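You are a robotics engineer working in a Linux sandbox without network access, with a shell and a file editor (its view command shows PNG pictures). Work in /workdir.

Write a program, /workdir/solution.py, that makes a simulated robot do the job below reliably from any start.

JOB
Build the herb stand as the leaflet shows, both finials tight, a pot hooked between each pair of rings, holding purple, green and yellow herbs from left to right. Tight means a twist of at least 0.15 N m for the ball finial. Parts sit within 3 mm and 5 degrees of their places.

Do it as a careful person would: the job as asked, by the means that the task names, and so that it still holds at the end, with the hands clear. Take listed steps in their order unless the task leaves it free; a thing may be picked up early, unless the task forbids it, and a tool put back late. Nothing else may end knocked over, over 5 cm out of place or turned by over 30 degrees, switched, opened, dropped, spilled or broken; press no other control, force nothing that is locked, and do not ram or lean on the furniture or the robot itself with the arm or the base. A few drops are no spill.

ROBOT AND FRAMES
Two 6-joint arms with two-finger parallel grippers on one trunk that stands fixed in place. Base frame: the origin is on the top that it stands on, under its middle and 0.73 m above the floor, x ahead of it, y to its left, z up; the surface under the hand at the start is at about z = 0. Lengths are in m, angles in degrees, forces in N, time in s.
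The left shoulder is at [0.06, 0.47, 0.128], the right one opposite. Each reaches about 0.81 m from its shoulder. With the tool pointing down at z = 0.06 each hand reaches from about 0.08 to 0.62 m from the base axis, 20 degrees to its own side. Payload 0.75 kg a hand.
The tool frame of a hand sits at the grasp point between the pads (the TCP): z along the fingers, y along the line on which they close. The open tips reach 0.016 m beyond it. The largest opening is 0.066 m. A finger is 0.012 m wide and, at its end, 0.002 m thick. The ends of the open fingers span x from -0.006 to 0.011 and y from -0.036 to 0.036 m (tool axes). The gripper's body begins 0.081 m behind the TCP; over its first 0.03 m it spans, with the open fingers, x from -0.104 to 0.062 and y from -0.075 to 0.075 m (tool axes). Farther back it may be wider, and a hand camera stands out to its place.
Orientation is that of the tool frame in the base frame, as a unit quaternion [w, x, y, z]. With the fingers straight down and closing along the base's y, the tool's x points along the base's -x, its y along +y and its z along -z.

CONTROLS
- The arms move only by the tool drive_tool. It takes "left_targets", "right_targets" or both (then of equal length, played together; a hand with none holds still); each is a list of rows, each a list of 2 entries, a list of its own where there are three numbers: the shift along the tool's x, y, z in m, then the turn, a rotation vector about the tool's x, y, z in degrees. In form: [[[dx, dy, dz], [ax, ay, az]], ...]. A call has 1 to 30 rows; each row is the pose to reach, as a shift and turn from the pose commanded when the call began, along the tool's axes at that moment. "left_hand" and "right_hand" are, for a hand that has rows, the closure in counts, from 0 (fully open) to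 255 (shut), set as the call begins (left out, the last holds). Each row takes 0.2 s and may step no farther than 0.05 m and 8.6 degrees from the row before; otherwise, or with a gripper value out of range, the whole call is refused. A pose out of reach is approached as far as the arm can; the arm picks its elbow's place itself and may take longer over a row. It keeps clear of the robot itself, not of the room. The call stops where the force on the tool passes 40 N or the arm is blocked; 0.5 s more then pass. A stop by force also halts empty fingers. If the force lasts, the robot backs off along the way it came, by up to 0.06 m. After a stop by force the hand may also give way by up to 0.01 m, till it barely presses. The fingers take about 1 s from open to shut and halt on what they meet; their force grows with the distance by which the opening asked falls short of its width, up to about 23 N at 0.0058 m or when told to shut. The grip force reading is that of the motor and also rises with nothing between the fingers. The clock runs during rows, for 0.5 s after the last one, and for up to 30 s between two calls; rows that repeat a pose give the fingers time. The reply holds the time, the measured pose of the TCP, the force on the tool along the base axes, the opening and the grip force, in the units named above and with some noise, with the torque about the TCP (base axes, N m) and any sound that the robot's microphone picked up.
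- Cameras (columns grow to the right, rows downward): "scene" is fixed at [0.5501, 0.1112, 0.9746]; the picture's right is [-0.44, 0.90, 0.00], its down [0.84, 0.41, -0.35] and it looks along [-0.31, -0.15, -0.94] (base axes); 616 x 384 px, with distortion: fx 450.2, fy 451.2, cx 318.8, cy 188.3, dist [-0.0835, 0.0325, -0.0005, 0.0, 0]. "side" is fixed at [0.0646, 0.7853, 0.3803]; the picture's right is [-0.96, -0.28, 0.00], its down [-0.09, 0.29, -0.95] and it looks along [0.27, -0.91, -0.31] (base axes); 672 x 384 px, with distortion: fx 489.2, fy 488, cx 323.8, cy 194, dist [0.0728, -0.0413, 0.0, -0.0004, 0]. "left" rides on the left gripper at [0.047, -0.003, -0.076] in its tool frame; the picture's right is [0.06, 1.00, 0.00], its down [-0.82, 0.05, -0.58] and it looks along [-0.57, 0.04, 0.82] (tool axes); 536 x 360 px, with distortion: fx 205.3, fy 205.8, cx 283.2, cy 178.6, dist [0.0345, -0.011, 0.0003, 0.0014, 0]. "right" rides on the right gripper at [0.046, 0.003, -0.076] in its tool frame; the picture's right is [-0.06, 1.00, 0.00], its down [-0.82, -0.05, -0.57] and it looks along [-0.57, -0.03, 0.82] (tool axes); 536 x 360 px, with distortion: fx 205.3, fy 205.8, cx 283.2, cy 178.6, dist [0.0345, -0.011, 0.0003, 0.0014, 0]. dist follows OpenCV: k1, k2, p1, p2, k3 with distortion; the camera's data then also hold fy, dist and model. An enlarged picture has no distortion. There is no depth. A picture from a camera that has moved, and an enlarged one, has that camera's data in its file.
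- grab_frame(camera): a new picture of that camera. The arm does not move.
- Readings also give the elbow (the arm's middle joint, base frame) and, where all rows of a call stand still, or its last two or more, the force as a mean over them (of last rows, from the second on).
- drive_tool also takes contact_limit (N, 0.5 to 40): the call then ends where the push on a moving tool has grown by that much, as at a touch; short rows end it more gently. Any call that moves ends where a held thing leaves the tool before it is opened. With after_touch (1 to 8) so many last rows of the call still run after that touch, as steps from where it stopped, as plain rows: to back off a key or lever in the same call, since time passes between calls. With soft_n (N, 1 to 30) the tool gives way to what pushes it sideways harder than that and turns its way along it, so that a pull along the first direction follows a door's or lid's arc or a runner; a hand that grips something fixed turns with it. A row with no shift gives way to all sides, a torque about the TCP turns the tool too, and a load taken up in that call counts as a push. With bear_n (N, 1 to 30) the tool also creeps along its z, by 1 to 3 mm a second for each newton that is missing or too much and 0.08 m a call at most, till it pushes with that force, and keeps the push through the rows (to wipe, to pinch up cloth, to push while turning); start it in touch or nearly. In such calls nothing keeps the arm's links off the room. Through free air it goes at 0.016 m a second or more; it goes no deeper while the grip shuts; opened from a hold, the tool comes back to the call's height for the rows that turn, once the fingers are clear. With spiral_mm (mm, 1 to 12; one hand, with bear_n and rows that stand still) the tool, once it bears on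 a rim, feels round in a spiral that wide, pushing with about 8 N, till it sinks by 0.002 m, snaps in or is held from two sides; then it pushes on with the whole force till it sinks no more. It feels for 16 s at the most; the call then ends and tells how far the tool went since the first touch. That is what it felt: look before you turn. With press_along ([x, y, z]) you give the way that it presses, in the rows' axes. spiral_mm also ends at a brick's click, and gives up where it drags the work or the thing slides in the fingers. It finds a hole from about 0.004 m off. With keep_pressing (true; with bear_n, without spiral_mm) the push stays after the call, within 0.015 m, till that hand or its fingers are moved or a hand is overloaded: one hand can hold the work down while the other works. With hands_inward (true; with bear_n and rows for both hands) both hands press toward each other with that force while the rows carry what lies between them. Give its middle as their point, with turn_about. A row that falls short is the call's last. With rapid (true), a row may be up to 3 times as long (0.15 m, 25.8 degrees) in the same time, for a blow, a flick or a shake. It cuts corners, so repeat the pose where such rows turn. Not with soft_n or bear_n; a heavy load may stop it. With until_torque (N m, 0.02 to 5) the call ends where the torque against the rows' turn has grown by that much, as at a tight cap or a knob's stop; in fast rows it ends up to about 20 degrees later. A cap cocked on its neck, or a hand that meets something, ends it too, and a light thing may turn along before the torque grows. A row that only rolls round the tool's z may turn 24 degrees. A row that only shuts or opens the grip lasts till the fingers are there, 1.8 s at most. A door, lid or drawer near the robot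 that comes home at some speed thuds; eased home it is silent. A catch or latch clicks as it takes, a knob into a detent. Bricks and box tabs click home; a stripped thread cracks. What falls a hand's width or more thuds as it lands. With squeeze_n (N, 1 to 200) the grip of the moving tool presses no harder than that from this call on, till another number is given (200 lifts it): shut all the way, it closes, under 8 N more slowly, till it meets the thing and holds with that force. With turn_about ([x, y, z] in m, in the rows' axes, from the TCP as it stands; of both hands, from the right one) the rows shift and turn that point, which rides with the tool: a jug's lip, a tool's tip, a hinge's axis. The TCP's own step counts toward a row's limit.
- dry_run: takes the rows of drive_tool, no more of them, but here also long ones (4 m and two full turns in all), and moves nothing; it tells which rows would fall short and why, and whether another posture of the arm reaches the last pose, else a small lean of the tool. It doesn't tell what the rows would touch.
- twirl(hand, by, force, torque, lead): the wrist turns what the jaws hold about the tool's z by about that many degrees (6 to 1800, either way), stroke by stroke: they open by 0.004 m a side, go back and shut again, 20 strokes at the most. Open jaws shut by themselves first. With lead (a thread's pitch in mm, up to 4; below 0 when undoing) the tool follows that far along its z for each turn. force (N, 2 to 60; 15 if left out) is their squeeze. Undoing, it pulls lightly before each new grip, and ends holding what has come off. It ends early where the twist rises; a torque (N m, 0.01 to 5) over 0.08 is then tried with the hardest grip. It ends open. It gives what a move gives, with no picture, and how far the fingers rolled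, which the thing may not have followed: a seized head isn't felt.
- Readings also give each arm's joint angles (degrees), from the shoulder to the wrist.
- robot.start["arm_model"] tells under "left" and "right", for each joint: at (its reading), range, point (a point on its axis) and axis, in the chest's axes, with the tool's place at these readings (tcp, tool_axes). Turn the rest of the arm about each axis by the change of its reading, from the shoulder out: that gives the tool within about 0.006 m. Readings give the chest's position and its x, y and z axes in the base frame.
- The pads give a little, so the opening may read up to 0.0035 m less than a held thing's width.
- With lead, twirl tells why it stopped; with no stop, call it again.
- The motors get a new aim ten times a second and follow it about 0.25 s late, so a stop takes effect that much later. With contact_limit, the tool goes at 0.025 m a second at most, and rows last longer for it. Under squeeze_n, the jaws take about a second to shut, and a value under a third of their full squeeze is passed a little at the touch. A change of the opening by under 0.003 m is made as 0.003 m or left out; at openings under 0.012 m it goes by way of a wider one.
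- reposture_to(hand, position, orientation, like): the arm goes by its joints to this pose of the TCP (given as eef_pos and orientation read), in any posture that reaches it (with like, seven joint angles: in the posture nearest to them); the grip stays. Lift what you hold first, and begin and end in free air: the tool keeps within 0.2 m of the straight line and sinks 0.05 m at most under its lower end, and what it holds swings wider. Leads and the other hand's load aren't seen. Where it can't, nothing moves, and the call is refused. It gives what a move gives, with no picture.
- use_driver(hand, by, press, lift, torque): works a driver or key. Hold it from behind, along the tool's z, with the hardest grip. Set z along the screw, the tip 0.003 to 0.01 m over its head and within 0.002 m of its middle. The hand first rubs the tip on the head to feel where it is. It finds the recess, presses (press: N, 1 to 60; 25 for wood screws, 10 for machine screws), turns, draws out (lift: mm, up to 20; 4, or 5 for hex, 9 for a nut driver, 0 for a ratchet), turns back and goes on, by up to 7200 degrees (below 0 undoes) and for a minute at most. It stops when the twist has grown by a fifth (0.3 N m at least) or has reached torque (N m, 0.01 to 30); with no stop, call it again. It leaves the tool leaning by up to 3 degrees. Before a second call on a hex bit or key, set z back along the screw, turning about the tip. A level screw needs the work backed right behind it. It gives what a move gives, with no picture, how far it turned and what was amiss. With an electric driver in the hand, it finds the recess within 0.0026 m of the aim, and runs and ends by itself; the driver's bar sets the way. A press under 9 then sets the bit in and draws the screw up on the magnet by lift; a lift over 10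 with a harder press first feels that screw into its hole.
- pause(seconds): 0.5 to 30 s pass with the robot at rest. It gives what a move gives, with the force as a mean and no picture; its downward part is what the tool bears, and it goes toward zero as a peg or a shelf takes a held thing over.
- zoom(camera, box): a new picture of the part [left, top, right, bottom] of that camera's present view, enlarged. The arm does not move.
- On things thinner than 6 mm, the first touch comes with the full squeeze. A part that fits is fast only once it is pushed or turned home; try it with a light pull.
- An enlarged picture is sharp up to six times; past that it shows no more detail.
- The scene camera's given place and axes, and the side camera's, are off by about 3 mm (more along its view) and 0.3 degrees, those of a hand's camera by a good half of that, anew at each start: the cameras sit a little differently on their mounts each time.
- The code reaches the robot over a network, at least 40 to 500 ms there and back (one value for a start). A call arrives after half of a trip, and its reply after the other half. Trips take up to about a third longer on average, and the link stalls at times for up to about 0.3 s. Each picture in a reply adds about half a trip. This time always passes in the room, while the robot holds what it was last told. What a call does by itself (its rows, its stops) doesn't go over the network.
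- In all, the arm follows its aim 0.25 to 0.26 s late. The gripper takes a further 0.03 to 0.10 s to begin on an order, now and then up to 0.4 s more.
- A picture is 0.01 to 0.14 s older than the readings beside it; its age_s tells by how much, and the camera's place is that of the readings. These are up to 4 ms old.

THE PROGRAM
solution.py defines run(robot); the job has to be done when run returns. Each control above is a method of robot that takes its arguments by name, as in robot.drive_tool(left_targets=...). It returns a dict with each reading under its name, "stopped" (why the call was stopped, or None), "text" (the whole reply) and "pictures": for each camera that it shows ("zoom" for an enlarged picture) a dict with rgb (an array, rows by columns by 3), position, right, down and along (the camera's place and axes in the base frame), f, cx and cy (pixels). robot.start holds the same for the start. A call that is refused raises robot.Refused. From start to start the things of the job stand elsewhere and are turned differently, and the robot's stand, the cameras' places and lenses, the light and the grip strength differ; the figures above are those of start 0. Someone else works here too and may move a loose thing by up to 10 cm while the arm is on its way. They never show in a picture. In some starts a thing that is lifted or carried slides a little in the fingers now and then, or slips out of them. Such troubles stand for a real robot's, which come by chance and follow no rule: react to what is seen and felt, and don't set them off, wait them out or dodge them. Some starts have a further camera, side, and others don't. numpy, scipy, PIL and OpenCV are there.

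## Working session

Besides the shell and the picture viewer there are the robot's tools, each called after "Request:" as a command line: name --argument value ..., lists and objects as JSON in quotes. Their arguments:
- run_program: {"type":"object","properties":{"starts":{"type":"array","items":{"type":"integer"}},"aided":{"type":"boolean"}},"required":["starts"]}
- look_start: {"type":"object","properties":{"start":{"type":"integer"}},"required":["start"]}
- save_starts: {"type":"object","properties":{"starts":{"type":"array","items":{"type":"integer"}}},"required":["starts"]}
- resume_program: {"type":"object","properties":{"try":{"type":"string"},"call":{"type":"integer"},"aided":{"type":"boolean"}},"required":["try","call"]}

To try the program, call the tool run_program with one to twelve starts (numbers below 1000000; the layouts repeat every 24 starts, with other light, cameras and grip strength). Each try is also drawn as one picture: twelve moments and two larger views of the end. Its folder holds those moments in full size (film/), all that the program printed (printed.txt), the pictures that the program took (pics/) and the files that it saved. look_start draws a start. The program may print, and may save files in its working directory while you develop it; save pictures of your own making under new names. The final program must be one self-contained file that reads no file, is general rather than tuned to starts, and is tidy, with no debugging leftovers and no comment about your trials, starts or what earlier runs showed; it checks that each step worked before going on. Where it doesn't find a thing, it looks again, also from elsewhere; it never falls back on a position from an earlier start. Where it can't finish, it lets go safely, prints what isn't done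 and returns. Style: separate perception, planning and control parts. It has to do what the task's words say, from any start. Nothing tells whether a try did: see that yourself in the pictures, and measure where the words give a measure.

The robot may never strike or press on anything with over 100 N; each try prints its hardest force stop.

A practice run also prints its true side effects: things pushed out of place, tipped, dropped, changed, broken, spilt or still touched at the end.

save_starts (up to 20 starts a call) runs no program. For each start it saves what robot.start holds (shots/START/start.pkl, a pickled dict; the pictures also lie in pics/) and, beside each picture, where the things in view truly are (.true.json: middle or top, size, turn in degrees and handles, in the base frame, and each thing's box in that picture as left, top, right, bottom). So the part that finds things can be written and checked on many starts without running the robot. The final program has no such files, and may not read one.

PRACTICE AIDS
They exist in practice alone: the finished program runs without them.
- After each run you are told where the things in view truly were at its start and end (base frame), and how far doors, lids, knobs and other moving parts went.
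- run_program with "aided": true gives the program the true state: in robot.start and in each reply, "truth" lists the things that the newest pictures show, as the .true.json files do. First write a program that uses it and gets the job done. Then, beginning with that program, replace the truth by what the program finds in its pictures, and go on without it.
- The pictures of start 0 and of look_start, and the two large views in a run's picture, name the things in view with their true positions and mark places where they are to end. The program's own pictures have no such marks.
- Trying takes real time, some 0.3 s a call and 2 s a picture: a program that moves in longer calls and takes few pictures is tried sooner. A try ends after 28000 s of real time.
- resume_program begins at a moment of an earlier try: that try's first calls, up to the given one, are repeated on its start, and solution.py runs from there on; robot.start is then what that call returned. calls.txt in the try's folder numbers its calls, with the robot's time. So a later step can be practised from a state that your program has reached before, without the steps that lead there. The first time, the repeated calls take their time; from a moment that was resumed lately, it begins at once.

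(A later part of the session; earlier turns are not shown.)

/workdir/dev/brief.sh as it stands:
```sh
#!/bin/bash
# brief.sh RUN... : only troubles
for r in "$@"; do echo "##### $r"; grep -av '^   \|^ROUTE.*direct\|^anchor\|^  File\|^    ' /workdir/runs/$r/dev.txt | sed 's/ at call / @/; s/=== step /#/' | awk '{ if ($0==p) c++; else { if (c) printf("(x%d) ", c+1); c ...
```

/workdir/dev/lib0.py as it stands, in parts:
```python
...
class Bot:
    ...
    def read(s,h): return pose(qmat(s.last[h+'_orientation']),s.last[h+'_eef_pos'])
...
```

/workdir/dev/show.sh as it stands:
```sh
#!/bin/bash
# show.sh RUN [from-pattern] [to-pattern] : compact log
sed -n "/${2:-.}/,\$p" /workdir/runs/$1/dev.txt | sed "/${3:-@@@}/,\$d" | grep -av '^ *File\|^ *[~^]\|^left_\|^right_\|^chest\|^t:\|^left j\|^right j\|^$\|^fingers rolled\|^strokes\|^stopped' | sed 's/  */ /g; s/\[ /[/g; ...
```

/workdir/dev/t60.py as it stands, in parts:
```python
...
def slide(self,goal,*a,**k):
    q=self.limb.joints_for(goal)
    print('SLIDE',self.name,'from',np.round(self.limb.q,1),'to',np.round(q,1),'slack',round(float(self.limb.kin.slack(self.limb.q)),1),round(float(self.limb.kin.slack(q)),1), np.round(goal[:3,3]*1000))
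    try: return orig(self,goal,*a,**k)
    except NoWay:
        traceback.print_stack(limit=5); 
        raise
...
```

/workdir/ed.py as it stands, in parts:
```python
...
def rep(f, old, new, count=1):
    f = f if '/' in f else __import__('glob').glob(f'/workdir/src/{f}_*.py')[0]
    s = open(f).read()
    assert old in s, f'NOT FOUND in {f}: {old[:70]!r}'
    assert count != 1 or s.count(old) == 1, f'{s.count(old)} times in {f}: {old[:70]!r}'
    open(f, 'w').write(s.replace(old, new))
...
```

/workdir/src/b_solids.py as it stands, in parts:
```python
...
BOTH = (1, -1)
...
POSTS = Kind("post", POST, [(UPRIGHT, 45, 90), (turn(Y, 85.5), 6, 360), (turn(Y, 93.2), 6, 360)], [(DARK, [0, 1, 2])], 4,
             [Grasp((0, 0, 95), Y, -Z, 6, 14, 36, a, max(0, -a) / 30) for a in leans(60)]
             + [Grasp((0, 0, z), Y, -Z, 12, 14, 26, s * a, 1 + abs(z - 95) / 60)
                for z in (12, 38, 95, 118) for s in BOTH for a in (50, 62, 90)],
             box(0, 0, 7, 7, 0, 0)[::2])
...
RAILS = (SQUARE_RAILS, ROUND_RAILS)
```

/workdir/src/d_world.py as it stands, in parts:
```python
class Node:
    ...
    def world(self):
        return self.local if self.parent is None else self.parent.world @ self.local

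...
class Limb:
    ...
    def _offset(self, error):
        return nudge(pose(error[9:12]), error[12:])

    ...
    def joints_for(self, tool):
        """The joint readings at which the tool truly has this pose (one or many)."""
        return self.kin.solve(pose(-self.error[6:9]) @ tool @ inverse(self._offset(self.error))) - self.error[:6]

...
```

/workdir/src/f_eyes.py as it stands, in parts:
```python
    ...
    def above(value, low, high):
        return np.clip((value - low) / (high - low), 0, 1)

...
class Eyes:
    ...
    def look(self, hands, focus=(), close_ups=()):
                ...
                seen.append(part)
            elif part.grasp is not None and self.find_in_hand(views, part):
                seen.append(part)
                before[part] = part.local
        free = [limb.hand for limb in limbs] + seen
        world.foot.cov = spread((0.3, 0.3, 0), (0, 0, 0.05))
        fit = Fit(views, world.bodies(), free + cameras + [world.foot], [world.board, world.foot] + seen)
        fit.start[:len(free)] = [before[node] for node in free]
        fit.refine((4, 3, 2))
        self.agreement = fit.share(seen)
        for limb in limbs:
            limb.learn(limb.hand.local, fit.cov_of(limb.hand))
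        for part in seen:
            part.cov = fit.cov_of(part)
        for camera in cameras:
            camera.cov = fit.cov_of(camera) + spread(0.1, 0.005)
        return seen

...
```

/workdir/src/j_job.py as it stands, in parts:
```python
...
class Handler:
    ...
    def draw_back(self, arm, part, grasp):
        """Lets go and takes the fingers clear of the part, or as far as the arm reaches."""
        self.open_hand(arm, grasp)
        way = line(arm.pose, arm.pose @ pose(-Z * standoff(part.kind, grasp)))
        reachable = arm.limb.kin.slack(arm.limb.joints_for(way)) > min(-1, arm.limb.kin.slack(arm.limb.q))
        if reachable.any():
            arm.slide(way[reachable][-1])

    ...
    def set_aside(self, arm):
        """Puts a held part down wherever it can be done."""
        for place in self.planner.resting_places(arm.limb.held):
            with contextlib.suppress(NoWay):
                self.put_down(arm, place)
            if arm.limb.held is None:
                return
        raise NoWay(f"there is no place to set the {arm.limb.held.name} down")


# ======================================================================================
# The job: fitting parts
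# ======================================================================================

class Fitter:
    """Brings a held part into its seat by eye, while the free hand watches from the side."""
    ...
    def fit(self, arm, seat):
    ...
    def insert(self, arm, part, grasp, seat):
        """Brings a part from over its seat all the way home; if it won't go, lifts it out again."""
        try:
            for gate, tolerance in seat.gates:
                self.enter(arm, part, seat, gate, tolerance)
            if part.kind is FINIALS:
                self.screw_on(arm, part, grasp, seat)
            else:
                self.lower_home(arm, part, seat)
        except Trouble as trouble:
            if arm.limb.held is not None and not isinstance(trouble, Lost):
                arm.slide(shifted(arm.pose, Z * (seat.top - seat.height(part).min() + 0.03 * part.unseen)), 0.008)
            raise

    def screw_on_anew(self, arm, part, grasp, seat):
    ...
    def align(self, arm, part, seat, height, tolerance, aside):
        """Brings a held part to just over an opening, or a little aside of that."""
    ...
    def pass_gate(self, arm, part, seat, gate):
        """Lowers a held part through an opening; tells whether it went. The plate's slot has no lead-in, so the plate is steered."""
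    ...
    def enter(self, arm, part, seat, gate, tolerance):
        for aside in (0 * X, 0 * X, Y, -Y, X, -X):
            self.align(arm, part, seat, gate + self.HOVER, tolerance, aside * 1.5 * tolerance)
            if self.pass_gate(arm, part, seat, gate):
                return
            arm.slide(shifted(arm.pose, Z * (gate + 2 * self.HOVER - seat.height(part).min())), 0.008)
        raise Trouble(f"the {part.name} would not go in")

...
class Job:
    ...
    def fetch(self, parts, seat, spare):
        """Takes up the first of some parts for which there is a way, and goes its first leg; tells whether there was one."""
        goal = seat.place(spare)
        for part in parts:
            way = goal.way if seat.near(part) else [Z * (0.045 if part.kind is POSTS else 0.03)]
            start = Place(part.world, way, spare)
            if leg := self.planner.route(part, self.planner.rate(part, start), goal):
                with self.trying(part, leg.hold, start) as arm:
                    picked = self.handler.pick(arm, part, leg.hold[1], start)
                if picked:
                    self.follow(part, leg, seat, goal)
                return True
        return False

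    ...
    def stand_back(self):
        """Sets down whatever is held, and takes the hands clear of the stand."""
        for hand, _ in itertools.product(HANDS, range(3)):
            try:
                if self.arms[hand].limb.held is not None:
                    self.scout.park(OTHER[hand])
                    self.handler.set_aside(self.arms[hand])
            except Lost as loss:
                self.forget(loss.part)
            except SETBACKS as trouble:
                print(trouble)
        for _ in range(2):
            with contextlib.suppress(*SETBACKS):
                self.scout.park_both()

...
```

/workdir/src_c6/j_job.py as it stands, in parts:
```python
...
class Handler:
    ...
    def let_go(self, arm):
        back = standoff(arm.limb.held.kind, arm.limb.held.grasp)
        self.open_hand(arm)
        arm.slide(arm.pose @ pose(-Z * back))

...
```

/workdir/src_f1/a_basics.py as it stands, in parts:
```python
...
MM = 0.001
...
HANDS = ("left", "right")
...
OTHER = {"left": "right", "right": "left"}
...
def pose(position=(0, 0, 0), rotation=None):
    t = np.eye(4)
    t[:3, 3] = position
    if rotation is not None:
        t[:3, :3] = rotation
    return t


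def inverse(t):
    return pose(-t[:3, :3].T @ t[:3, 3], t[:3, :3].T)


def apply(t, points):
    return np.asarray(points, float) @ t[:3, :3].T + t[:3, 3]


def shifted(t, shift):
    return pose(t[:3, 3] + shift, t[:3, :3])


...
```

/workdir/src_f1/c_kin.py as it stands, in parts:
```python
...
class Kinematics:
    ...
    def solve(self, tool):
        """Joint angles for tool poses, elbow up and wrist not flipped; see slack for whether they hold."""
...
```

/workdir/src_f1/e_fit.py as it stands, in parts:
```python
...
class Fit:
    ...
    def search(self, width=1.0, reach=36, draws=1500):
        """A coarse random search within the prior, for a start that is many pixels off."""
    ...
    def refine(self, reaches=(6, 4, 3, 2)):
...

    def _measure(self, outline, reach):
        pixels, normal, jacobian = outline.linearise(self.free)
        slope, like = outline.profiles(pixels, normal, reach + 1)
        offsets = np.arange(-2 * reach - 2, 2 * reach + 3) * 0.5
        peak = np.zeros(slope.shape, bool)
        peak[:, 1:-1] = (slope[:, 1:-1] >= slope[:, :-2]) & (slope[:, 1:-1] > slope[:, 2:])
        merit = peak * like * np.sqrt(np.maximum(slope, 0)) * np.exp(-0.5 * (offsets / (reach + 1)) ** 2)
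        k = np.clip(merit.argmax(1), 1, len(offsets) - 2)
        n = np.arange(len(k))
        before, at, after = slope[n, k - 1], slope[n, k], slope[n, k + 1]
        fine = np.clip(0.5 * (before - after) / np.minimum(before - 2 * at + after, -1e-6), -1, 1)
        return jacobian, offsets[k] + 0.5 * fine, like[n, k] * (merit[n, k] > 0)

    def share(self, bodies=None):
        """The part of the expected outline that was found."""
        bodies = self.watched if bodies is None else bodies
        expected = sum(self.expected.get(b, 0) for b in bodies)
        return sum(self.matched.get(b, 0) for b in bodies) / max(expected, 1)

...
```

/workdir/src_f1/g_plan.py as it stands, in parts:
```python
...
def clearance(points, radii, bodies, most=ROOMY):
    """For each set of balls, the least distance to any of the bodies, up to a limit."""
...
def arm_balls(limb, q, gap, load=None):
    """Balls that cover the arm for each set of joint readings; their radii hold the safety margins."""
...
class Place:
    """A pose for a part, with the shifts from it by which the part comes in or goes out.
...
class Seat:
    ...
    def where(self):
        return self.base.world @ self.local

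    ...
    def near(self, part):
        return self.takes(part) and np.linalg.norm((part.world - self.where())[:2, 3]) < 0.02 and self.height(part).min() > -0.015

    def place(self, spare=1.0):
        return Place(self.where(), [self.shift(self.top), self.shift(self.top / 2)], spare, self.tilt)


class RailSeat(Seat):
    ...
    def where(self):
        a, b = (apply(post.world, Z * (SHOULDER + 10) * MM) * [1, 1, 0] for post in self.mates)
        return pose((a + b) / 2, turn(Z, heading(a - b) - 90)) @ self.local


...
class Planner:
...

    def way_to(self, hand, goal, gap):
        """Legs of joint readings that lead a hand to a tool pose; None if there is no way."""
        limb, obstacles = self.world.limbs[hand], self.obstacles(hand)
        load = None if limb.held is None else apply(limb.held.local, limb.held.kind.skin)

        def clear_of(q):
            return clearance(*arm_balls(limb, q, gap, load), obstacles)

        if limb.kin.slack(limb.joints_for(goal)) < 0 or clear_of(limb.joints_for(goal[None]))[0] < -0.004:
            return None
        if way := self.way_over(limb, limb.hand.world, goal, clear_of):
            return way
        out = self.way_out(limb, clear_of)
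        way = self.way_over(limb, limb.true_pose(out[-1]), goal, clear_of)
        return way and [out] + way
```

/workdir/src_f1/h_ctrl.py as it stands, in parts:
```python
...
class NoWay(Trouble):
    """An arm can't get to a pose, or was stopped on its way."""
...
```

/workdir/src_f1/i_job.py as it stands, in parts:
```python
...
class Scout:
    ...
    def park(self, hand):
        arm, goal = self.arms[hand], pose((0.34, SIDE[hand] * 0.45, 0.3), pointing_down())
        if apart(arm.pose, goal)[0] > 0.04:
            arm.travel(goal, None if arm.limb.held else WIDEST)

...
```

```bash
cd /workdir; cp -r src src_pre12; cat ed.py; python3 - <<'E'
exec(open('/workdir/ed.py').read())
rep('e','''    def _measure(self, outline, reach):''','''    def refine_aside(self, node, shifts):
        """Refines anew with a node shifted this way and that, in case a shine was taken for an outline, and keeps the best fit."""
        def rated():
            offset = self._offset()
            return sum(self.matched.values()) - 0.3 * offset @ np.linalg.solve(self.prior, offset), [n.local for n in self.free]

        def restore(fit):
            for n, local in zip(self.free, fit[1]):
                n.local = local

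        fits = [rated()]
        for shift in shifts:
            restore(fits[0])
            node.local = node.local @ pose(shift)
            self.refine((4, 3, 2))
            fits.append(rated())
        restore(max(fits, key=lambda fit: fit[0]))
        return self.refine((2,))

    def _measure(self, outline, reach):''')
rep('f','''        fit.refine((4, 3, 2))
        self.agreement = fit.share(seen)''','''        fit.refine((4, 3, 2))
        if cameras:
            fit.refine_aside(limbs[0].hand, [s * Y * 0.0025 for s in BOTH])
        self.agreement = fit.share(seen)''')
rep('j','''        """Brings a part from over its seat all the way home; if it won't go, lifts it out again."""''',
'''        """Brings a part from over its seat all the way home. If it won't go, it is lifted out, or else left for a new grasp."""''')
rep('j','''            if arm.limb.held is not None and not isinstance(trouble, Lost):
                arm.slide(shifted(arm.pose, Z * (seat.top - seat.height(part).min() + 0.03 * part.unseen)), 0.008)
            raise
''','''            if arm.limb.held is None or isinstance(trouble, Lost) or self.lift_out(arm, part, seat):
                raise
            print(f"{seat.name}: {trouble}")

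    def lift_out(self, arm, part, seat):
        """Lifts a held part off its seat, if the arm reaches that far; tells whether the part is free."""
        with contextlib.suppress(NoWay):
            arm.slide(shifted(arm.pose, Z * (seat.top - seat.height(part).min() + 0.03 * part.unseen)), 0.008)
        return seat.height(part).min() > seat.gates[0, 0] - seat.entry
''')
rep('j','''        for aside in (0 * X, 0 * X, Y, -Y, X, -X):
            self.align(arm, part, seat, gate + self.HOVER, tolerance, aside * 1.5 * tolerance)
            if self.pass_gate(arm, part, seat, gate):
                return
            arm.slide(shifted(arm.pose, Z * (gate + 2 * self.HOVER - seat.height(part).min())), 0.008)
''','''        """Gets a held part through an opening. Where it is caught, it is raised, and a rail levelled, for a try a little aside."""
        for aside in (0 * X, 0 * X, X, -X, Y, -Y):
            self.align(arm, part, seat, gate + self.HOVER, tolerance, aside * (tolerance + 0.6 * MM))
            if self.pass_gate(arm, part, seat, gate):
                return
            raised = shifted(arm.pose, Z * (gate + 2 * self.HOVER - seat.height(part).min()))
            arm.slide(seat.above(gate + 2 * self.HOVER) @ inverse(part.local) if part.kind in RAILS else raised, 0.004)
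''')
rep('g','''    def place(self, spare=1.0):
        return Place(self.where(), [self.shift(self.top), self.shift(self.top / 2)], spare, self.tilt)
''','''    def way(self, height=0.0):
        """The shifts by which a part comes out from a height."""
        height = max(min(height, self.top - 0.03), 0)
        return [self.shift(h) - self.shift(height) for h in (self.top, (self.top + height) / 2)]

    def place(self, spare=1.0):
        return Place(self.where(), self.way(), spare, self.tilt)
''')
rep('j','''            way = goal.way if seat.near(part) else [Z * (0.045 if part.kind is POSTS else 0.03)]''',
'''            way = seat.way(seat.height(part).min()) if seat.near(part) else [Z * (0.045 if part.kind is POSTS else 0.03)]''')
# last resort
rep('g','''    def way_to(self, hand, goal, gap):
        """Legs of joint readings that lead a hand to a tool pose; None if there is no way."""
        limb, obstacles = self.world.limbs[hand], self.obstacles(hand)
        load = None if limb.held is None else apply(limb.held.local, limb.held.kind.skin)

        def clear_of(q):
            return clearance(*arm_balls(limb, q, gap, load), obstacles)

        if limb''','''    def gauge(self, hand, gap):
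        """A function that tells the clearance of an arm and its load for sets of joint readings."""
        limb, obstacles = self.world.limbs[hand], self.obstacles(hand)
        load = None if limb.held is None else apply(limb.held.local, limb.held.kind.skin)
        return lambda q: clearance(*arm_balls(limb, q, gap, load), obstacles)

    def lowest(self, hand):
        """The tool pose straight below a hand at which it, or its load, first meets something."""
        limb = self.world.limbs[hand]
        tools = np.array([shifted(limb.hand.world, -Z * depth) for depth in np.arange(0, 0.4, 0.002)])
        q = limb.joints_for(tools)
        clear, slack = self.gauge(hand, limb.gap)(q), limb.kin.slack(q)
        return tools[np.cumprod((clear > min(clear[0], 0) - 0.001) & (slack >= min(slack[0], 0))).sum() - 1]

    def way_to(self, hand, goal, gap):
        """Legs of joint readings that lead a hand to a tool pose; None if there is no way."""
        limb, clear_of = self.world.limbs[hand], self.gauge(hand, gap)
        if limb''')
rep('j','''        raise NoWay(f"there is no place to set the {arm.limb.held.name} down")
''','''        raise NoWay(f"there is no place to set the {arm.limb.held.name} down")

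    def leave(self, arm):
        """Lowers a held part on to whatever is below it, and lets go."""
        part = arm.limb.held
        arm.slide(self.planner.lowest(arm.name), 0.008, False)
        self.draw_back(arm, part, part.grasp)
''')
rep('j','''        for hand, _ in itertools.product(HANDS, range(3)):
            try:
                if self.arms[hand].limb.held is not None:
                    self.scout.park(OTHER[hand])
                    self.handler.set_aside(self.arms[hand])
''','''        for hand, let_go in itertools.product(HANDS, (self.handler.set_aside, self.handler.set_aside, self.handler.leave)):
            try:
                if self.arms[hand].limb.held is not None:
                    with contextlib.suppress(NoWay):
                        self.scout.park(OTHER[hand])
                    let_go(self.arms[hand])
''')
E
awk 'length>140{print FILENAME":"FNR}' src/*.py; sed -n 122,175p dev/harness.py | cut -c1-220
```

```text
"""dev helper: rep(file, old, new) with a check"""
def rep(f, old, new, count=1):
    f = f if '/' in f else __import__('glob').glob(f'/workdir/src/{f}_*.py')[0]
    s = open(f).read()
    assert old in s, f'NOT FOUND in {f}: {old[:70]!r}'
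    assert count != 1 or s.count(old) == 1, f'{s.count(old)} times in {f}: {old[:70]!r}'
    open(f, 'w').write(s.replace(old, new))
def between(f, a, b, new):
    f = f if '/' in f else __import__('glob').glob(f'/workdir/src/{f}_*.py')[0]
    s = open(f).read(); i = s.index(a); j = len(s) if b is None else s.index(b, i + 1)
    open(f, 'w').write(s[:i] + new + s[j:])
    setattr(cls, name, g)
def _gi(part, grasp): return f'g{part.kind.grasps.index(grasp)}/tilt{angle_between(-(part.world @ grasp.tool)[:3, 2], Z):.0f}'
_wrap(Arm, 'settle', before=lambda s, goal, pts, *a, **k: setattr(s, '_m', (s.miss(goal, pts), SPY[0].n)),
      after=lambda s, r, goal, pts, *a, **k: print('   settle %.1f/%.1f -> %.2f/%.1f in %d' % (*np.array(s._m[0]) * 1000, *np.array(s.miss(goal, pts)) * 1000, SPY[0].n - s._m[1])))
_wrap(Arm, 'sink', before=lambda s, *a, **k: setattr(s, '_z', s.pose[2, 3]), after=lambda s, r, d, *a, **k: print('   sink %.1f went %.1f F' % (d * 1000, (s._z - s.pose[2, 3]) * 1000), s.reply[s.name + '_ft_force']))
_wrap(Arm, 'grip', after=lambda s, r, gap, **k: gap or print(f'   gripped {s.limb.gap * 1000:.1f}', s.reply[s.name + '_finger_force']))
_wrap(Fitter, 'pass_gate', after=lambda s, r, arm, part, seat, gate: print('   gate', r, (seat.height(part) - gate) * 1000))
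_wrap(Fitter, 'centre_over', after=lambda s, r, arm, part, *a: print(f'   finial z {part.world[2, 3] * 1000 - 174:.1f}'))
_wrap(Fitter, 'tighten', after=lambda s, r, arm, g: print('   TIGHT', r, [round(e[3][arm.name + '_torque'][2], 2) for e in getattr(SPY[0], 'log', [])[-9:] if e[1] == 'drive_tool']))
_wrap(Seat, 'holds', after=lambda s, r, part: print('   SEATED', r, twist_to(s.above(0), part.world) * [1e3, 1e3, 1e3, 57, 57, 57]))
_wrap(Planner, 'route', after=lambda s, r, part, here, goal: print(f'ROUTE {part.name} {"held" if part.grasp else "at"} {np.round(part.middle * 1000)} tilt {angle_between(part.world[:3, 2], Z):.0f} spare {goal.spare}:', 
_wrap(Eyes, 'find_in_hand', before=lambda s, v, p: setattr(s, '_l', p.local), after=lambda s, r, v, p: print(f'IN HAND {p.name} {r} d%.1f/%.1f' % (np.linalg.norm(apply(s._l, p.shape.middle) - apply(p.local, p.shape.middl
_wrap(Job, 'make_room', before=lambda s, part: print('MAKE ROOM for', part.name))
_wrap(Scout, 'confirm', before=lambda s, part: print('CONFIRM', part.name))
_wrap(Scout, 'search', before=lambda s: SPY[0].n > 60 and print(f'SEARCH [{SPY[0].n}]', {k.name: c for k, c in s.missing().items()}))
_wrap(Scout, 'watch', after=lambda s, r, hand, pts, *a: print('   watcher', r, np.round((s.world.limbs[hand].camera.world[:3, 3] - pts.mean(0)) * 1000)))
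_wrap(Eyes, 'presence', after=lambda s, r, cam, part: (r is None or r < 0.75) and print(f'   [{SPY[0].n}] presence {part.name} {r}'))
_wrap(Eyes, 'follow_foot', after=lambda s, r, cam: print(f'   [{SPY[0].n}] foot', fmt(s.world.foot.local), 'scene says', fmt(LASTFIT[0].end[0]), '%.2f' % LASTFIT[0].share([s.world.foot])))
import re as _re
_m = _re.search(r'start(\d+)', os.getcwd()); DROPS = [list(d) for d in CONF.get('drops', {}).get(_m.group(1) if _m else '', [])]; PLAYS = [0]
_wrap(Handler, 'carry', after=lambda *a: PLAYS.__setitem__(0, 0))
_play = Arm.play
def _play2(self, aims, **options):
    held = self.limb.held
    if held is not None and not options:
        for d in DROPS:
            if d[0] == held.kind.name and d[1] == PLAYS[0]:
                if len(d) > 3 and d[3]: d[3] -= 1; break
                DROPS.remove(d); _play(self, aims[:max(1, int(d[2] * len(aims)))])
                print(f'INJECT DROP [{SPY[0].n}] {held.name} at {np.round(held.middle * 1000)}')
                for gap, n in ((held.grasp.width + .024, 4), (0, 6)): self.robot.drive_tool(**{f'{self.name}_targets': [[[0, 0, 0], [0, 0, 0]]] * n}, **self.closure(gap))
                return _play(self, [self.aim])
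        PLAYS[0] += 1
    return _play(self, aims, **options)
Arm.play = _play2
exec(open('/workdir/dev/' + CONF.get('script', 'script.py')).read())
def run(robot):
    real_out = sys.stdout; sys.stdout = open('dev.txt', 'w', buffering=1)
    spy = Spy(robot); SPY[0] = spy; t0 = time.time(); job = None; first = 0
    try:
        if robot.start.get('t', 0) > 0.5 or not robot.start.get('arm_model') or CONF.get('force_resume'):
            job, first, spy.n = load(CONF['resume'], spy); print('resumed', CONF['resume'])
        else:
            job = Job(spy)
        script(job, spy, first)
    except Exception:
        traceback.print_exc(file=sys.stdout)
    finally:
        pickle.dump(spy.log, open('log.pkl', 'wb'))
        print(f'calls {spy.n} t {spy.t} real {time.time() - t0:.0f}', {k: round(v) for k, v in spy.real.items()})
        sys.stdout.close(); sys.stdout = real_out
def checkpoint(job, k):
    if OUT[0] == '.': dump((job, k, SPY[0].n), f'ck{k:02d}_{SPY[0].n}.pkl')
```

```bash
cd /workdir; for s in 17 18 126 156 157 159 160 163 164 165 167; do W=130 dev/brief.sh 036_start$s | grep -av "^#[0-9]\|^ROUTE"; done; grep -a TIGHT runs/036_*/dev.txt | cut -c1-170
```

```text
##### 036_start17
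IN HAND pot True d2.0/7.0 E(0.5 1.1 1.0 t3/1)
IN HAND pot True d3.1/9.1 E(0.2 3.8 -0.7 t4/4)
IN HAND pot True d1.4/5.9 E(-0.2 1.6 -0.1 t1/1)
IN HAND purple herb True d1.9/1.1 E(-0.5 -0.1 0.7 t2/3)
UNDONE ()
calls 940 t 1310.6 real 1978 {'drive_tool': 1116, 'grab_frame': 178, 'zoom': 291}
##### 036_start18
IN HAND pot True d15.9/100.4 E(-12.7 -9.5 -0.6 t0/1)
pot: the pot lies otherwise in the left hand than planned
IN HAND pot True d0.6/1.6 E(-1.1 -0.1 -0.4 t1/1)
IN HAND pot True d13.3/77.8 E(-9.1 11.2 -0.9 t0/0)
pot: the pot lies otherwise in the right hand than planned
pot: the pot is not where it was
SEARCH [775] {'pot': 1}
UNDONE ()
calls 1057 t 1599.9 real 2354 {'drive_tool': 1255, 'grab_frame': 192, 'zoom': 279}
##### 036_start126
square rail: the square rail does not sit right
IN HAND round rail True d4.6/1.0 E(0.5 -0.1 -1.1 t1/0)
finial: the left arm was stopped: out of reach
pot: the left arm can't reach that far
yellow herb: the yellow herb did not stay where it was put
SEARCH [1174] {'herb': 1}
yellow herb: the left arm can't bring the yellow herb there as it is held
UNDONE ()
calls 1246 t 1800.3 real 2457 {'drive_tool': 1366, 'grab_frame': 209, 'zoom': 321}
##### 036_start156
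finial: the finial is not where it was
SEARCH [558] {'finial': 1}
pot: the left arm can't bring the pot there as it is held
pot: the left arm was stopped: out of reach
purple herb: the purple herb has left the right hand
SEARCH [888] {'herb': 1}
UNDONE ()
calls 1029 t 1577.1 real 2328 {'drive_tool': 1234, 'grab_frame': 197, 'zoom': 321}
   [884] drive_tool: heard: thud | stopped in row 10 (right hand): the held thing left the tool; the commanded pose is now the mea
##### 036_start157
IN HAND pot True d1.8/8.5 E(-0.9 0.4 0.8 t1/1)
UNDONE ()
calls 968 t 1485.8 real 2032 {'drive_tool': 1152, 'grab_frame': 198, 'zoom': 307}
##### 036_start159
IN HAND square rail True d3.4/1.6 E(1.0 -6.2 -5.1 t2/1)
UNDONE ()
calls 1131 t 1528.6 real 2164 {'drive_tool': 1192, 'grab_frame': 196, 'zoom': 334}
##### 036_start160
IN HAND square rail True d3.9/1.1 E(0.7 1.7 -2.0 t1/0)
UNDONE ()
calls 945 t 1403.8 real 2012 {'drive_tool': 1200, 'grab_frame': 165, 'zoom': 276}
##### 036_start163
finial: the finial is not where it was
SEARCH [426] {'finial': 1}
pot: the left arm can't reach that far
UNDONE ()
calls 947 t 1491.8 real 2157 {'drive_tool': 1101, 'grab_frame': 198, 'zoom': 326}
##### 036_start164
CONFIRM purple herb
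UNDONE ()
calls 1000 t 1521.5 real 2085 {'drive_tool': 1130, 'grab_frame': 210, 'zoom': 328}
##### 036_start165
UNDONE ()
calls 999 t 1381.8 real 2018 {'drive_tool': 1116, 'grab_frame': 171, 'zoom': 274}
##### 036_start167
UNDONE ()
calls 994 t 1351.0 real 1930 {'drive_tool': 1106, 'grab_frame': 178, 'zoom': 264}
runs/036_start126/dev.txt:   TIGHT True [0.33, 0.37, 0.32, 0.3, 0.25, 0.2, 0.24, 0.29, 0.01]
runs/036_start126/dev.txt:   TIGHT True [0.22, 0.29, 0.36, 0.35, 0.33, 0.3, 0.25, 0.23, 0.03]
runs/036_start156/dev.txt:   TIGHT True [0.01, 0.01, -0.01, 0.2, 0.24, 0.29, 0.4, 0.47, 0.0]
runs/036_start156/dev.txt:   TIGHT True [0.08, 0.09, 0.13, 0.13, 0.24, 0.27, 0.35, 0.43, -0.06]
runs/036_start157/dev.txt:   TIGHT True [0.28, 0.33, 0.36, 0.32, 0.25, 0.32, 0.38, 0.41, 0.03]
runs/036_start157/dev.txt:   TIGHT True [0.3, 0.33, 0.39, 0.37, 0.25, 0.34, 0.4, 0.44, 0.01]
runs/036_start159/dev.txt:   TIGHT True [0.21, 0.22, 0.23, 0.27, 0.31, 0.33, 0.38, 0.43, 0.01]
runs/036_start159/dev.txt:   TIGHT True [0.27, 0.24, 0.18, 0.26, 0.31, 0.32, 0.4, 0.42, 0.01]
runs/036_start160/dev.txt:   TIGHT True [0.29, 0.25, 0.2, 0.24, 0.17, 0.17, 0.24, 0.27, 0.04]
runs/036_start160/dev.txt:   TIGHT False [0.17, 0.13, 0.19, 0.28, 0.32, 0.28, 0.25, 0.22, -0.03]
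runs/036_start160/dev.txt:   TIGHT True [0.28, 0.2, 0.13, 0.16, 0.19, 0.26, 0.35, 0.24, 0.01]
runs/036_start163/dev.txt:   TIGHT True [-0.02, 0.16, 0.18, 0.24, 0.31, 0.34, 0.37, 0.46, 0.02]
runs/036_start163/dev.txt:   TIGHT True [0.29, 0.34, 0.34, 0.29, 0.24, 0.29, 0.39, 0.39, 0.03]
runs/036_start164/dev.txt:   TIGHT True [0.0, 0.15, 0.19, 0.23, 0.33, 0.35, 0.41, 0.45, 0.0]
runs/036_start164/dev.txt:   TIGHT True [-0.03, 0.0, 0.03, 0.24, 0.33, 0.36, 0.44, 0.0]
runs/036_start165/dev.txt:   TIGHT True [0.34, 0.37, 0.32, 0.29, 0.21, 0.24, 0.22, 0.29, 0.02]
runs/036_start165/dev.txt:   TIGHT True [-0.01, 0.21, 0.25, 0.28, 0.28, 0.35, 0.4, 0.41, -0.01]
runs/036_start167/dev.txt:   TIGHT True [-0.03, 0.01, 0.14, 0.19, 0.22, 0.26, 0.32, 0.39, -0.01]
runs/036_start167/dev.txt:   TIGHT True [0.12, 0.11, 0.17, 0.17, 0.26, 0.26, 0.37, 0.41, 0.01]
runs/036_start17/dev.txt:   TIGHT True [0.37, 0.36, 0.26, 0.29, 0.27, 0.32, 0.42, 0.46, 0.01]
runs/036_start17/dev.txt:   TIGHT True [0.01, -0.01, 0.0, 0.23, 0.26, 0.33, 0.43, 0.0]
runs/036_start18/dev.txt:   TIGHT True [0.14, 0.13, 0.16, 0.21, 0.24, 0.33, 0.38, 0.45, -0.01]
runs/036_start18/dev.txt:   TIGHT True [0.27, 0.34, 0.42, 0.34, 0.25, 0.25, 0.32, 0.48, 0.03]
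```

```bash
cd /workdir; for s in 17 18 126 156 157 159 160 163 164 165 167; do echo -n "$s: "; grep -a gripped runs/036_start$s/dev.txt | head -4 | awk '{printf "%s/%s ", $2,$3}'; echo; done; W=150 dev/show.sh 036_start160 "step 7 " "step 8 " | tail -32; W=170 dev/show.sh 036_start18 "step 8 " "step 11 " | grep -av "settle\|sink\|gripped" | head -70
```

```text
17: 13.3/29.4 13.3/28.6 5.0/28.9 11.2/28.7 
18: 13.2/33.0 13.2/33.0 4.8/33.2 11.2/32.9 
126: 13.3/20.0 13.3/20.1 5.0/19.8 11.5/19.7 
156: 13.3/32.7 13.3/33.0 4.7/33.2 11.2/33.1 
157: 13.1/31.6 13.1/31.8 4.8/31.9 11.4/31.9 
159: 13.4/27.5 13.4/28.5 5.0/28.2 11.5/28.4 
160: 13.4/19.6 13.4/20.0 5.0/20.0 11.5/19.8 
163: 13.3/32.8 13.3/32.6 4.9/32.6 11.3/33.3 
164: 13.2/32.8 13.2/33.1 4.8/32.9 11.3/33.3 
165: 13.4/22.7 13.4/23.1 5.0/22.8 11.5/23.2 
167: 13.3/33.0 13.3/32.8 4.9/32.8 11.4/33.0 
 gripped 26.6 9.9
 sink 1.1 went 0.1 F [2.6, 3.0, 1.7]
 [585] r d1.0/0.02 m 0.92 | finial 0.91/34 d0.5/0.2 E(-0.2 0.0 -0.0 t0/0)
 finial z 4.5
 gripped 26.3 9.5
 sink 1.1 went -0.0 F [1.7, 1.9, 0.8]
 [591] r d1.2/0.19 m 0.95 | finial 0.94/32 d0.7/0.2 E(-0.2 -0.2 0.7 t0/0)
 finial z 3.2
 gripped 26.6 9.4
 sink 1.1 went 0.0 F [-0.9, -2.2, -0.6]
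 [597] r d1.1/0.13 m 0.94 | finial 0.90/31 d0.7/0.2 E(-0.2 -0.3 0.6 t0/0)
 finial z 2.1
 gripped 26.6 8.7
 sink 1.1 went 0.6 F [3.6, 4.0, 1.6]
 [603] r d1.3/0.10 m 0.92 | finial 0.97/32 d0.8/0.2 E(-0.3 -0.2 0.5 t0/0)
 finial z 1.0
 gripped 26.6 8.9
 [605] drive_tool: stopped in row 12 (right hand): the torque grew by the amount asked; the commanded pose is now the measured one
 sink 0.7 went 0.1 F [1.3, 1.6, 1.8]
 [609] r d1.2/0.16 m 0.94 | finial 0.94/35 d1.3/0.6 E(0.4 0.3 -0.1 t1/0)
 finial z 0.4
 gripped 26.3 19.7
 TIGHT False [0.17, 0.13, 0.19, 0.28, 0.32, 0.28, 0.25, 0.22, -0.03]
 gripped 26.6 8.7
 [639] drive_tool: stopped in row 3 (right hand): the torque grew by the amount asked; the commanded pose is now the measured one
 sink 0.1 went -0.0 F [-1.0, -1.2, -1.4]
 [643] r d1.2/0.19 m 0.94 | finial 0.91/33 d1.1/0.4 E(0.5 0.5 0.7 t0/0)
 finial z 0.2
 gripped 26.0 20.1
 TIGHT True [0.28, 0.2, 0.13, 0.16, 0.19, 0.26, 0.35, 0.24, 0.01]
 [675] r d1.9/0.14 m 0.98 | finial 0.98/58 d0.7/1.2 E(0.3 2.3 0.1 t1/0)
 SEATED True [-0.56 0.38 -0.43 0.85 -0.84 0.31]
=== step 8 pot at call 598 t 836.8
 [601] foot [0.1 0.2 0. ] r[0. -0. -0.1] scene says [-0. 0.6 0. ] r[0. -0. -0.1] 0.99
ROUTE pot at [216. 240. 47.] tilt 2 spare 1.0: ('left', 59, 0.0, 'direct')
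 [610] l d0.5/0.16 m 0.96 | pot 0.88/230 d1.9/1.6 E(0.1 0.2 -1.5 t1/0)
 [613] l d0.5/0.08 m 0.79 | pot 0.87/68 d0.3/0.5 E(0.2 0.2 -1.2 t1/0)
 [618] l d0.4/0.09 m 0.86 | pot 0.96/67 d1.2/1.7 E(0.9 1.3 -0.7 t2/1)
 watcher True [59. -237. 134.]
 [624] l d1.1/0.14 r d1.5/0.23 m 0.86 | pot 0.79/231 d1.2/4.8 E(-0.4 -0.9 0.1 t0/0) | rrail 0.84/417 d0.5/0.3
 [634] l d0.4/0.08 r d0.5/0.09 m 0.84 | pot 0.69/240 d0.8/1.9 E(0.3 -1.5 0.7 t2/0) | rrail 0.72/414 d0.1/0.1
 [639] l d0.5/0.05 r d0.3/0.10 m 0.86 | pot 0.70/228 d0.3/0.5 E(-0.6 -0.9 0.5 t0/2) | rrail 0.77/424 d0.1/0.1
 [644] l d0.6/0.04 r d0.6/0.14 m 0.85 | pot 0.66/250 d0.1/0.4 E(0.1 -1.0 0.9 t1/2) | rrail 0.75/420 d0.2/0.1
 gate True [-5.61 -5.51]
 [652] l d1.2/0.24 r d0.5/0.16 m 0.84 | pot 0.75/321 d2.2/1.4 E(-0.9 0.6 -0.0 t1/1)
 SEATED True [0.53 1.23 -1.43 -0.9 -1.05 -0.47]
=== step 9 pot at call 653 t 902.1
 [655] foot [-0. 0.4 0. ] r[-0. -0. -0.] scene says [-0. 0.6 0. ] r[-0. -0. -0.1] 0.99
ROUTE pot at [261. 329. 47.] tilt 3 spare 1.0: ('left', 48, 0.1, 'direct')
 [663] l d0.7/0.19 m 0.93 | pot 0.87/239 d1.7/1.8 E(0.9 -0.0 -1.4 t1/0)
 [666] l d0.3/0.21 m 0.84 | pot 0.79/86 d0.5/2.6 E(1.2 -0.2 -1.1 t0/0)
 [671] l d0.3/0.08 m 1.00 | pot 0.84/70 d0.5/1.2 E(1.6 -0.2 -1.0 t2/1)
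 watcher True [-5. -248. 131.]
 [677] missed pot: 0.53/297
IN HAND pot True d15.9/100.4 E(-12.7 -9.5 -0.6 t0/1)
 [677] l d0.4/0.17 r d1.0/0.09 m 0.86 | pot 0.69/242 d15.6/98.1 E(-12.9 -10.0 -0.5 t1/1) | rrail 0.76/364 d0.2/0.1
pot: the pot lies otherwise in the left hand than planned
 [681] foot [-0.1 0.4 0. ] r[-0. -0. 0.] scene says [-0. 0.6 0. ] r[-0. -0. -0.1] 0.99
ROUTE pot held [344. 473. 284.] tilt 8 spare 1.0: ('left', 48, 1.7, 'via [184. 23. 8.] tilt 0')
 [687] l d1.4/0.08 m 0.75 | pot 0.93/60 d0.6/2.0 E(1.7 -15.5 -0.7 t1/1)
 [692] l d0.3/0.15 m 0.77 | pot 0.77/98 d1.2/1.0 E(1.9 -15.6 -0.4 t0/0)
 [694] foot [0. 0.4 0. ] r[-0. -0. -0.] scene says [-0. 0.6 0. ] r[-0. -0. -0.1] 0.98
ROUTE pot at [193. 15. 49.] tilt 0 spare 1.0: ('right', 54, 0.1, 'direct')
 [702] r d1.7/0.11 m 0.76 | pot 0.67/242 d2.5/9.1 E(3.6 -13.9 -1.3 t1/0)
 [705] foot [0.3 0.9 0. ] r[-0. -0. -0.1] scene says [-0. 0.6 0. ] r[-0. -0. -0.1] 0.99
 [710] presence yellow herb 0.7403846153846154
ROUTE pot at [193. 31. 48.] tilt 1 spare 1.0: ('right', 54, 0.2, 'direct')
 [714] r d2.2/0.23 m 0.89 | pot 0.68/254 d1.9/3.9 E(0.7 0.9 -1.2 t1/0)
 [718] r d1.7/0.13 m 0.78 | pot 0.78/100 d1.7/5.5 E(-0.5 2.1 -1.2 t1/0)
 [726] r d0.8/0.19 m 0.91 | pot 0.86/100 d1.0/1.4 E(-0.8 1.4 -0.2 t3/2)
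 watcher True [-2. 190. 101.]
 [732] missed pot: 0.49/435
IN HAND pot True d0.6/1.6 E(-1.1 -0.1 -0.4 t1/1)
 [732] r d1.8/0.19 l d0.9/0.21 m 0.91 | pot 0.81/424 d0.6/1.5 E(0.0 0.8 -0.1 t1/1) | rrail 0.95/354 d0.2/0.3
 [744] missed pot: 0.55/401
IN HAND pot True d13.3/77.8 E(-9.1 11.2 -0.9 t0/0)
 [744] missed rrail: 0.46/446
 [744] r d1.5/0.17 l d0.5/0.11 m 0.93 | pot 0.65/290 d13.1/76.9 E(-9.0 11.3 -0.8 t0/0) | rrail UNSEEN
pot: the pot lies otherwise in the right hand than planned
 [748] foot [-0.1 0.8 0. ] r[-0. -0. -0.2] scene says [-0. 0.6 0. ] r[-0. -0. -0.1] 0.99
ROUTE pot held [350. -481. 286.] tilt 8 spare 1.0: ('right', 54, 2.2, 'via [184. 8. 8.] tilt 0')
 [754] r d2.2/0.21 m 0.74 | pot 0.78/45 d0.8/1.5 E(-1.2 14.5 -0.5 t1/1)
 [759] r d0.7/0.18 m 0.82 | pot 0.86/79 d1.0/0.4 E(-1.3 14.6 -0.3 t0/0)
 [761] foot [-0.2 1.1 -0. ] r[-0. -0. -0.2] scene says [-0. 0.6 -0. ] r[-0. -0. -0.1] 0.97
 [762] presence pot 0.6985294117647058
ROUTE pot at [192. 16. 49.] tilt 0 spare 1.0: ('left', 24, 0.7, 'direct')
 [769] missed pot: 0.55/259
 [769] l d1.3/0.24 m 0.89 | pot UNSEEN E(-1.3 14.6 -0.3 t0/0)
pot: the pot is not where it was
 [771] foot [0.1 1.3 0. ] r[-0. -0. -0.2] scene says [-0. 0.5 0. ] r[-0. -0. -0.1] 0.97
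SEARCH [775] {'pot': 1}
 [777] recognise pot 0.85 [194. 3. 48.] tilt 2 head -32 E(-0.1 1.3 -1.2 t2/0)
ROUTE pot at [194. 3. 48.] tilt 2 spare 1.0: ('right', 79, 0.9, 'direct')
 [780] r d1.7/0.09 m 0.82 | pot 0.80/249 d0.5/2.5 E(0.1 1.6 -0.8 t0/0)
 [784] r d1.3/0.06 m 0.80 | pot 0.82/115 d0.6/0.2 E(-0.0 2.1 -0.7 t0/0)
 [789] r d0.8/0.13 m 0.80 | pot 0.76/115 d0.5/0.6 E(-0.3 1.4 -0.6 t2/2)
 watcher True [138. 135. 99.]
 [795] r d1.7/0.13 l d0.8/0.17 m 0.81 | pot 0.76/373 d0.4/0.4 E(0.2 1.2 0.5 t1/0) | rrail 0.92/610 d0.3/0.0
 [805] r d0.7/0.16 l d0.5/0.07 m 0.85 | pot 0.80/338 d0.1/0.2 E(-0.3 0.6 0.6 t0/0) | rrail 0.85/636 d0.4/0.2
 [811] r d1.0/0.14 l d0.5/0.07 m 0.85 | pot 0.80/340 d0.0/0.1 E(-0.5 0.2 -0.1 t0/0) | rrail 0.86/664 d0.1/0.0
 [817] r d0.8/0.11 l d0.5/0.05 m 0.92 | pot 0.77/332 d0.1/0.1 E(-0.4 0.3 0.0 t0/0) | rrail 0.82/654 d0.1/0.1
 gate True [-5.8 -5.8]
```

```bash
cd /workdir; python3 - <<'E'
s=open('/workdir/src/f_eyes.py').read()
import re
m=re.search(r'    def find_in_hand\(.*?(?=\n    def |\Z)',s,re.S); print(m.group(0))
E
grep -n "SURE" src/*.py | head -3; grep -n "likenesses" src/b_solids.py src/c_kin.py; ls runs/036_start18/ov | grep "^677\|^744" | tr '\n' ' '; grep -a "IN HAND\|missed" runs/036_*/dev.txt | cut -c10-120;  rm -f v/m.png; cd runs/036_start18/ov; python3 ../../../mont.py ../../../v/m.png 4 0.9 677_miss*.jpg 744_miss[0-3].jpg
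```

```text
    def find_in_hand(self, views, part):
        """Fits a held part that may have slipped; leaves it as it was if no pose fits."""
        start, fitted = part.local, []
        for local in [start, *part.slips()]:
            part.local = local
            part.doubt_in_hand(3)
            fit = Fit(views, self.world.bodies(), [part], [part]).search(draws=500).refine((6, 4, 3))
            if fit.matched.get(part, 0) >= 12:
                fitted.append((fit.merit(part) - 2 * apart(start, part.local)[1] / 20, fit.share(), part.local))
        _, share, local = max(fitted, key=lambda entry: entry[0], default=(0, 0, start))
        part.local = local if share > 0.5 else start
        part.doubt_in_hand(2)
        return share > 0.5

src/f_eyes.py:183:    SURE = 0.6
src/f_eyes.py:223:        best, best_share = None, self.SURE
src/f_eyes.py:307:            if fit.share() > self.SURE and fit.matched[part] >= 12:
src/b_solids.py:162:    def __init__(self, name, shape, rests, looks, spins, grasps, keys, likenesses=()):
src/b_solids.py:166:        The likenesses are turns that leave the silhouette much the same.
src/b_solids.py:174:        self.likenesses = [pose(rotation=r) for r in likenesses]
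677_look0.jpg 677_look1.jpg 677_look2.jpg 677_look3.jpg 677_miss0.jpg 677_miss1.jpg 677_miss2.jpg 677_miss3.jpg 744_look0.jpg 744_look1.jpg 744_look2.jpg 744_look3.jpg 744_miss0.jpg 744_miss1.jpg 744_miss2.jpg 744_miss3.jpg start126/dev.txt:   [288] missed post: 1.00/1
start126/dev.txt:   [300] missed post: 1.00/1
start126/dev.txt:   [306] missed post: 1.00/1
start126/dev.txt:   [317] missed post: 1.00/1
start126/dev.txt:   [332] missed post: 1.00/1
start126/dev.txt:   [340] missed post: 1.00/1
start126/dev.txt:   [357] missed square rail: 0.39/303
start126/dev.txt:   [361] missed square rail: 0.29/382
start126/dev.txt:   [491] missed round rail: 0.58/932
start126/dev.txt:IN HAND round rail True d4.6/1.0 E(0.5 -0.1 -1.1 t1/0)
start126/dev.txt:   [1128] missed pot: 0.58/226
start126/dev.txt:   [1171] missed yellow herb: 0.29/76
start156/dev.txt:   [550] missed finial: 0.00/117
start157/dev.txt:   [244] missed post: 0.14/7
start157/dev.txt:   [254] missed post: 1.00/10
start157/dev.txt:   [260] missed post: 1.00/11
start157/dev.txt:   [279] missed post: 1.00/10
start157/dev.txt:   [297] missed post: 1.00/7
start157/dev.txt:   [304] missed post: 1.00/11
start157/dev.txt:   [718] missed pot: 0.57/247
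start157/dev.txt:IN HAND pot True d1.8/8.5 E(-0.9 0.4 0.8 t1/1)
start157/dev.txt:   [941] missed pot: 0.55/238
start159/dev.txt:   [296] missed square rail: 0.57/854
start159/dev.txt:IN HAND square rail True d3.4/1.6 E(1.0 -6.2 -5.1 t2/1)
start159/dev.txt:   [1024] missed pot: 0.46/208
start159/dev.txt:   [1032] missed pot: 0.51/189
start159/dev.txt:   [1040] missed pot: 0.54/195
start160/dev.txt:   [262] missed square rail: 0.59/864
start160/dev.txt:IN HAND square rail True d3.9/1.1 E(0.7 1.7 -2.0 t1/0)
start160/dev.txt:   [262] missed post: 0.43/28
start160/dev.txt:   [295] missed post: 1.00/10
start160/dev.txt:   [302] missed post: 1.00/8
start160/dev.txt:   [346] missed post: 1.00/2
start160/dev.txt:   [362] missed post: 1.00/2
start160/dev.txt:   [369] missed post: 1.00/2
start163/dev.txt:   [329] missed post: 1.00/8
start163/dev.txt:   [417] missed finial: 0.00/130
start164/dev.txt:   [257] missed post: 1.00/2
start164/dev.txt:   [266] missed post: 1.00/2
start164/dev.txt:   [272] missed post: 1.00/2
start164/dev.txt:   [286] missed post: 1.00/2
start164/dev.txt:   [297] missed post: 1.00/2
start164/dev.txt:   [310] missed post: 1.00/2
start164/dev.txt:   [317] missed post: 1.00/2
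start164/dev.txt:   [373] missed post: 0.67/3
start164/dev.txt:   [386] missed post: 1.00/3
start164/dev.txt:   [397] missed post: 0.67/3
start164/dev.txt:   [412] missed post: 0.67/3
start164/dev.txt:   [424] missed post: 0.67/3
start164/dev.txt:   [938] missed pot: 0.55/242
start165/dev.txt:   [227] missed post: 0.59/27
start165/dev.txt:   [258] missed post: 1.00/3
start165/dev.txt:   [271] missed post: 1.00/3
start165/dev.txt:   [278] missed post: 1.00/2
start165/dev.txt:   [322] missed post: 1.00/7
start165/dev.txt:   [335] missed post: 1.00/7
start165/dev.txt:   [342] missed post: 1.00/7
start167/dev.txt:   [272] missed post: 0.71/7
start167/dev.txt:   [283] missed post: 0.67/3
start167/dev.txt:   [289] missed post: 1.00/3
start167/dev.txt:   [304] missed post: 1.00/2
start167/dev.txt:   [316] missed post: 1.00/2
start167/dev.txt:   [329] missed post: 1.00/2
start167/dev.txt:   [338] missed post: 1.00/2
start167/dev.txt:   [378] missed post: 0.86/7
start167/dev.txt:   [397] missed post: 0.86/7
start167/dev.txt:   [409] missed post: 0.88/8
start167/dev.txt:   [425] missed post: 0.88/8
start167/dev.txt:   [432] missed post: 0.88/8
start17/dev.txt:   [337] missed post: 0.40/10
start17/dev.txt:   [347] missed post: 0.60/5
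start17/dev.txt:   [357] missed post: 0.50/4
start17/dev.txt:   [369] missed post: 0.75/4
start17/dev.txt:   [377] missed post: 0.67/3
start17/dev.txt:   [720] missed pot: 0.56/262
start17/dev.txt:IN HAND pot True d2.0/7.0 E(0.5 1.1 1.0 t3/1)
start17/dev.txt:   [729] missed pot: 0.60/227
start17/dev.txt:IN HAND pot True d3.1/9.1 E(0.2 3.8 -0.7 t4/4)
start17/dev.txt:   [742] missed pot: 0.60/244
start17/dev.txt:IN HAND pot True d1.4/5.9 E(-0.2 1.6 -0.1 t1/1)
start17/dev.txt:   [828] missed purple herb: 0.59/332
start17/dev.txt:IN HAND purple herb True d1.9/1.1 E(-0.5 -0.1 0.7 t2/3)
start17/dev.txt:   [875] missed pot: 0.59/275
start18/dev.txt:   [677] missed pot: 0.53/297
start18/dev.txt:IN HAND pot True d15.9/100.4 E(-12.7 -9.5 -0.6 t0/1)
start18/dev.txt:   [732] missed pot: 0.49/435
start18/dev.txt:IN HAND pot True d0.6/1.6 E(-1.1 -0.1 -0.4 t1/1)
start18/dev.txt:   [744] missed pot: 0.55/401
start18/dev.txt:IN HAND pot True d13.3/77.8 E(-9.1 11.2 -0.9 t0/0)
start18/dev.txt:   [744] missed round rail: 0.46/446
start18/dev.txt:   [769] missed pot: 0.55/259
```

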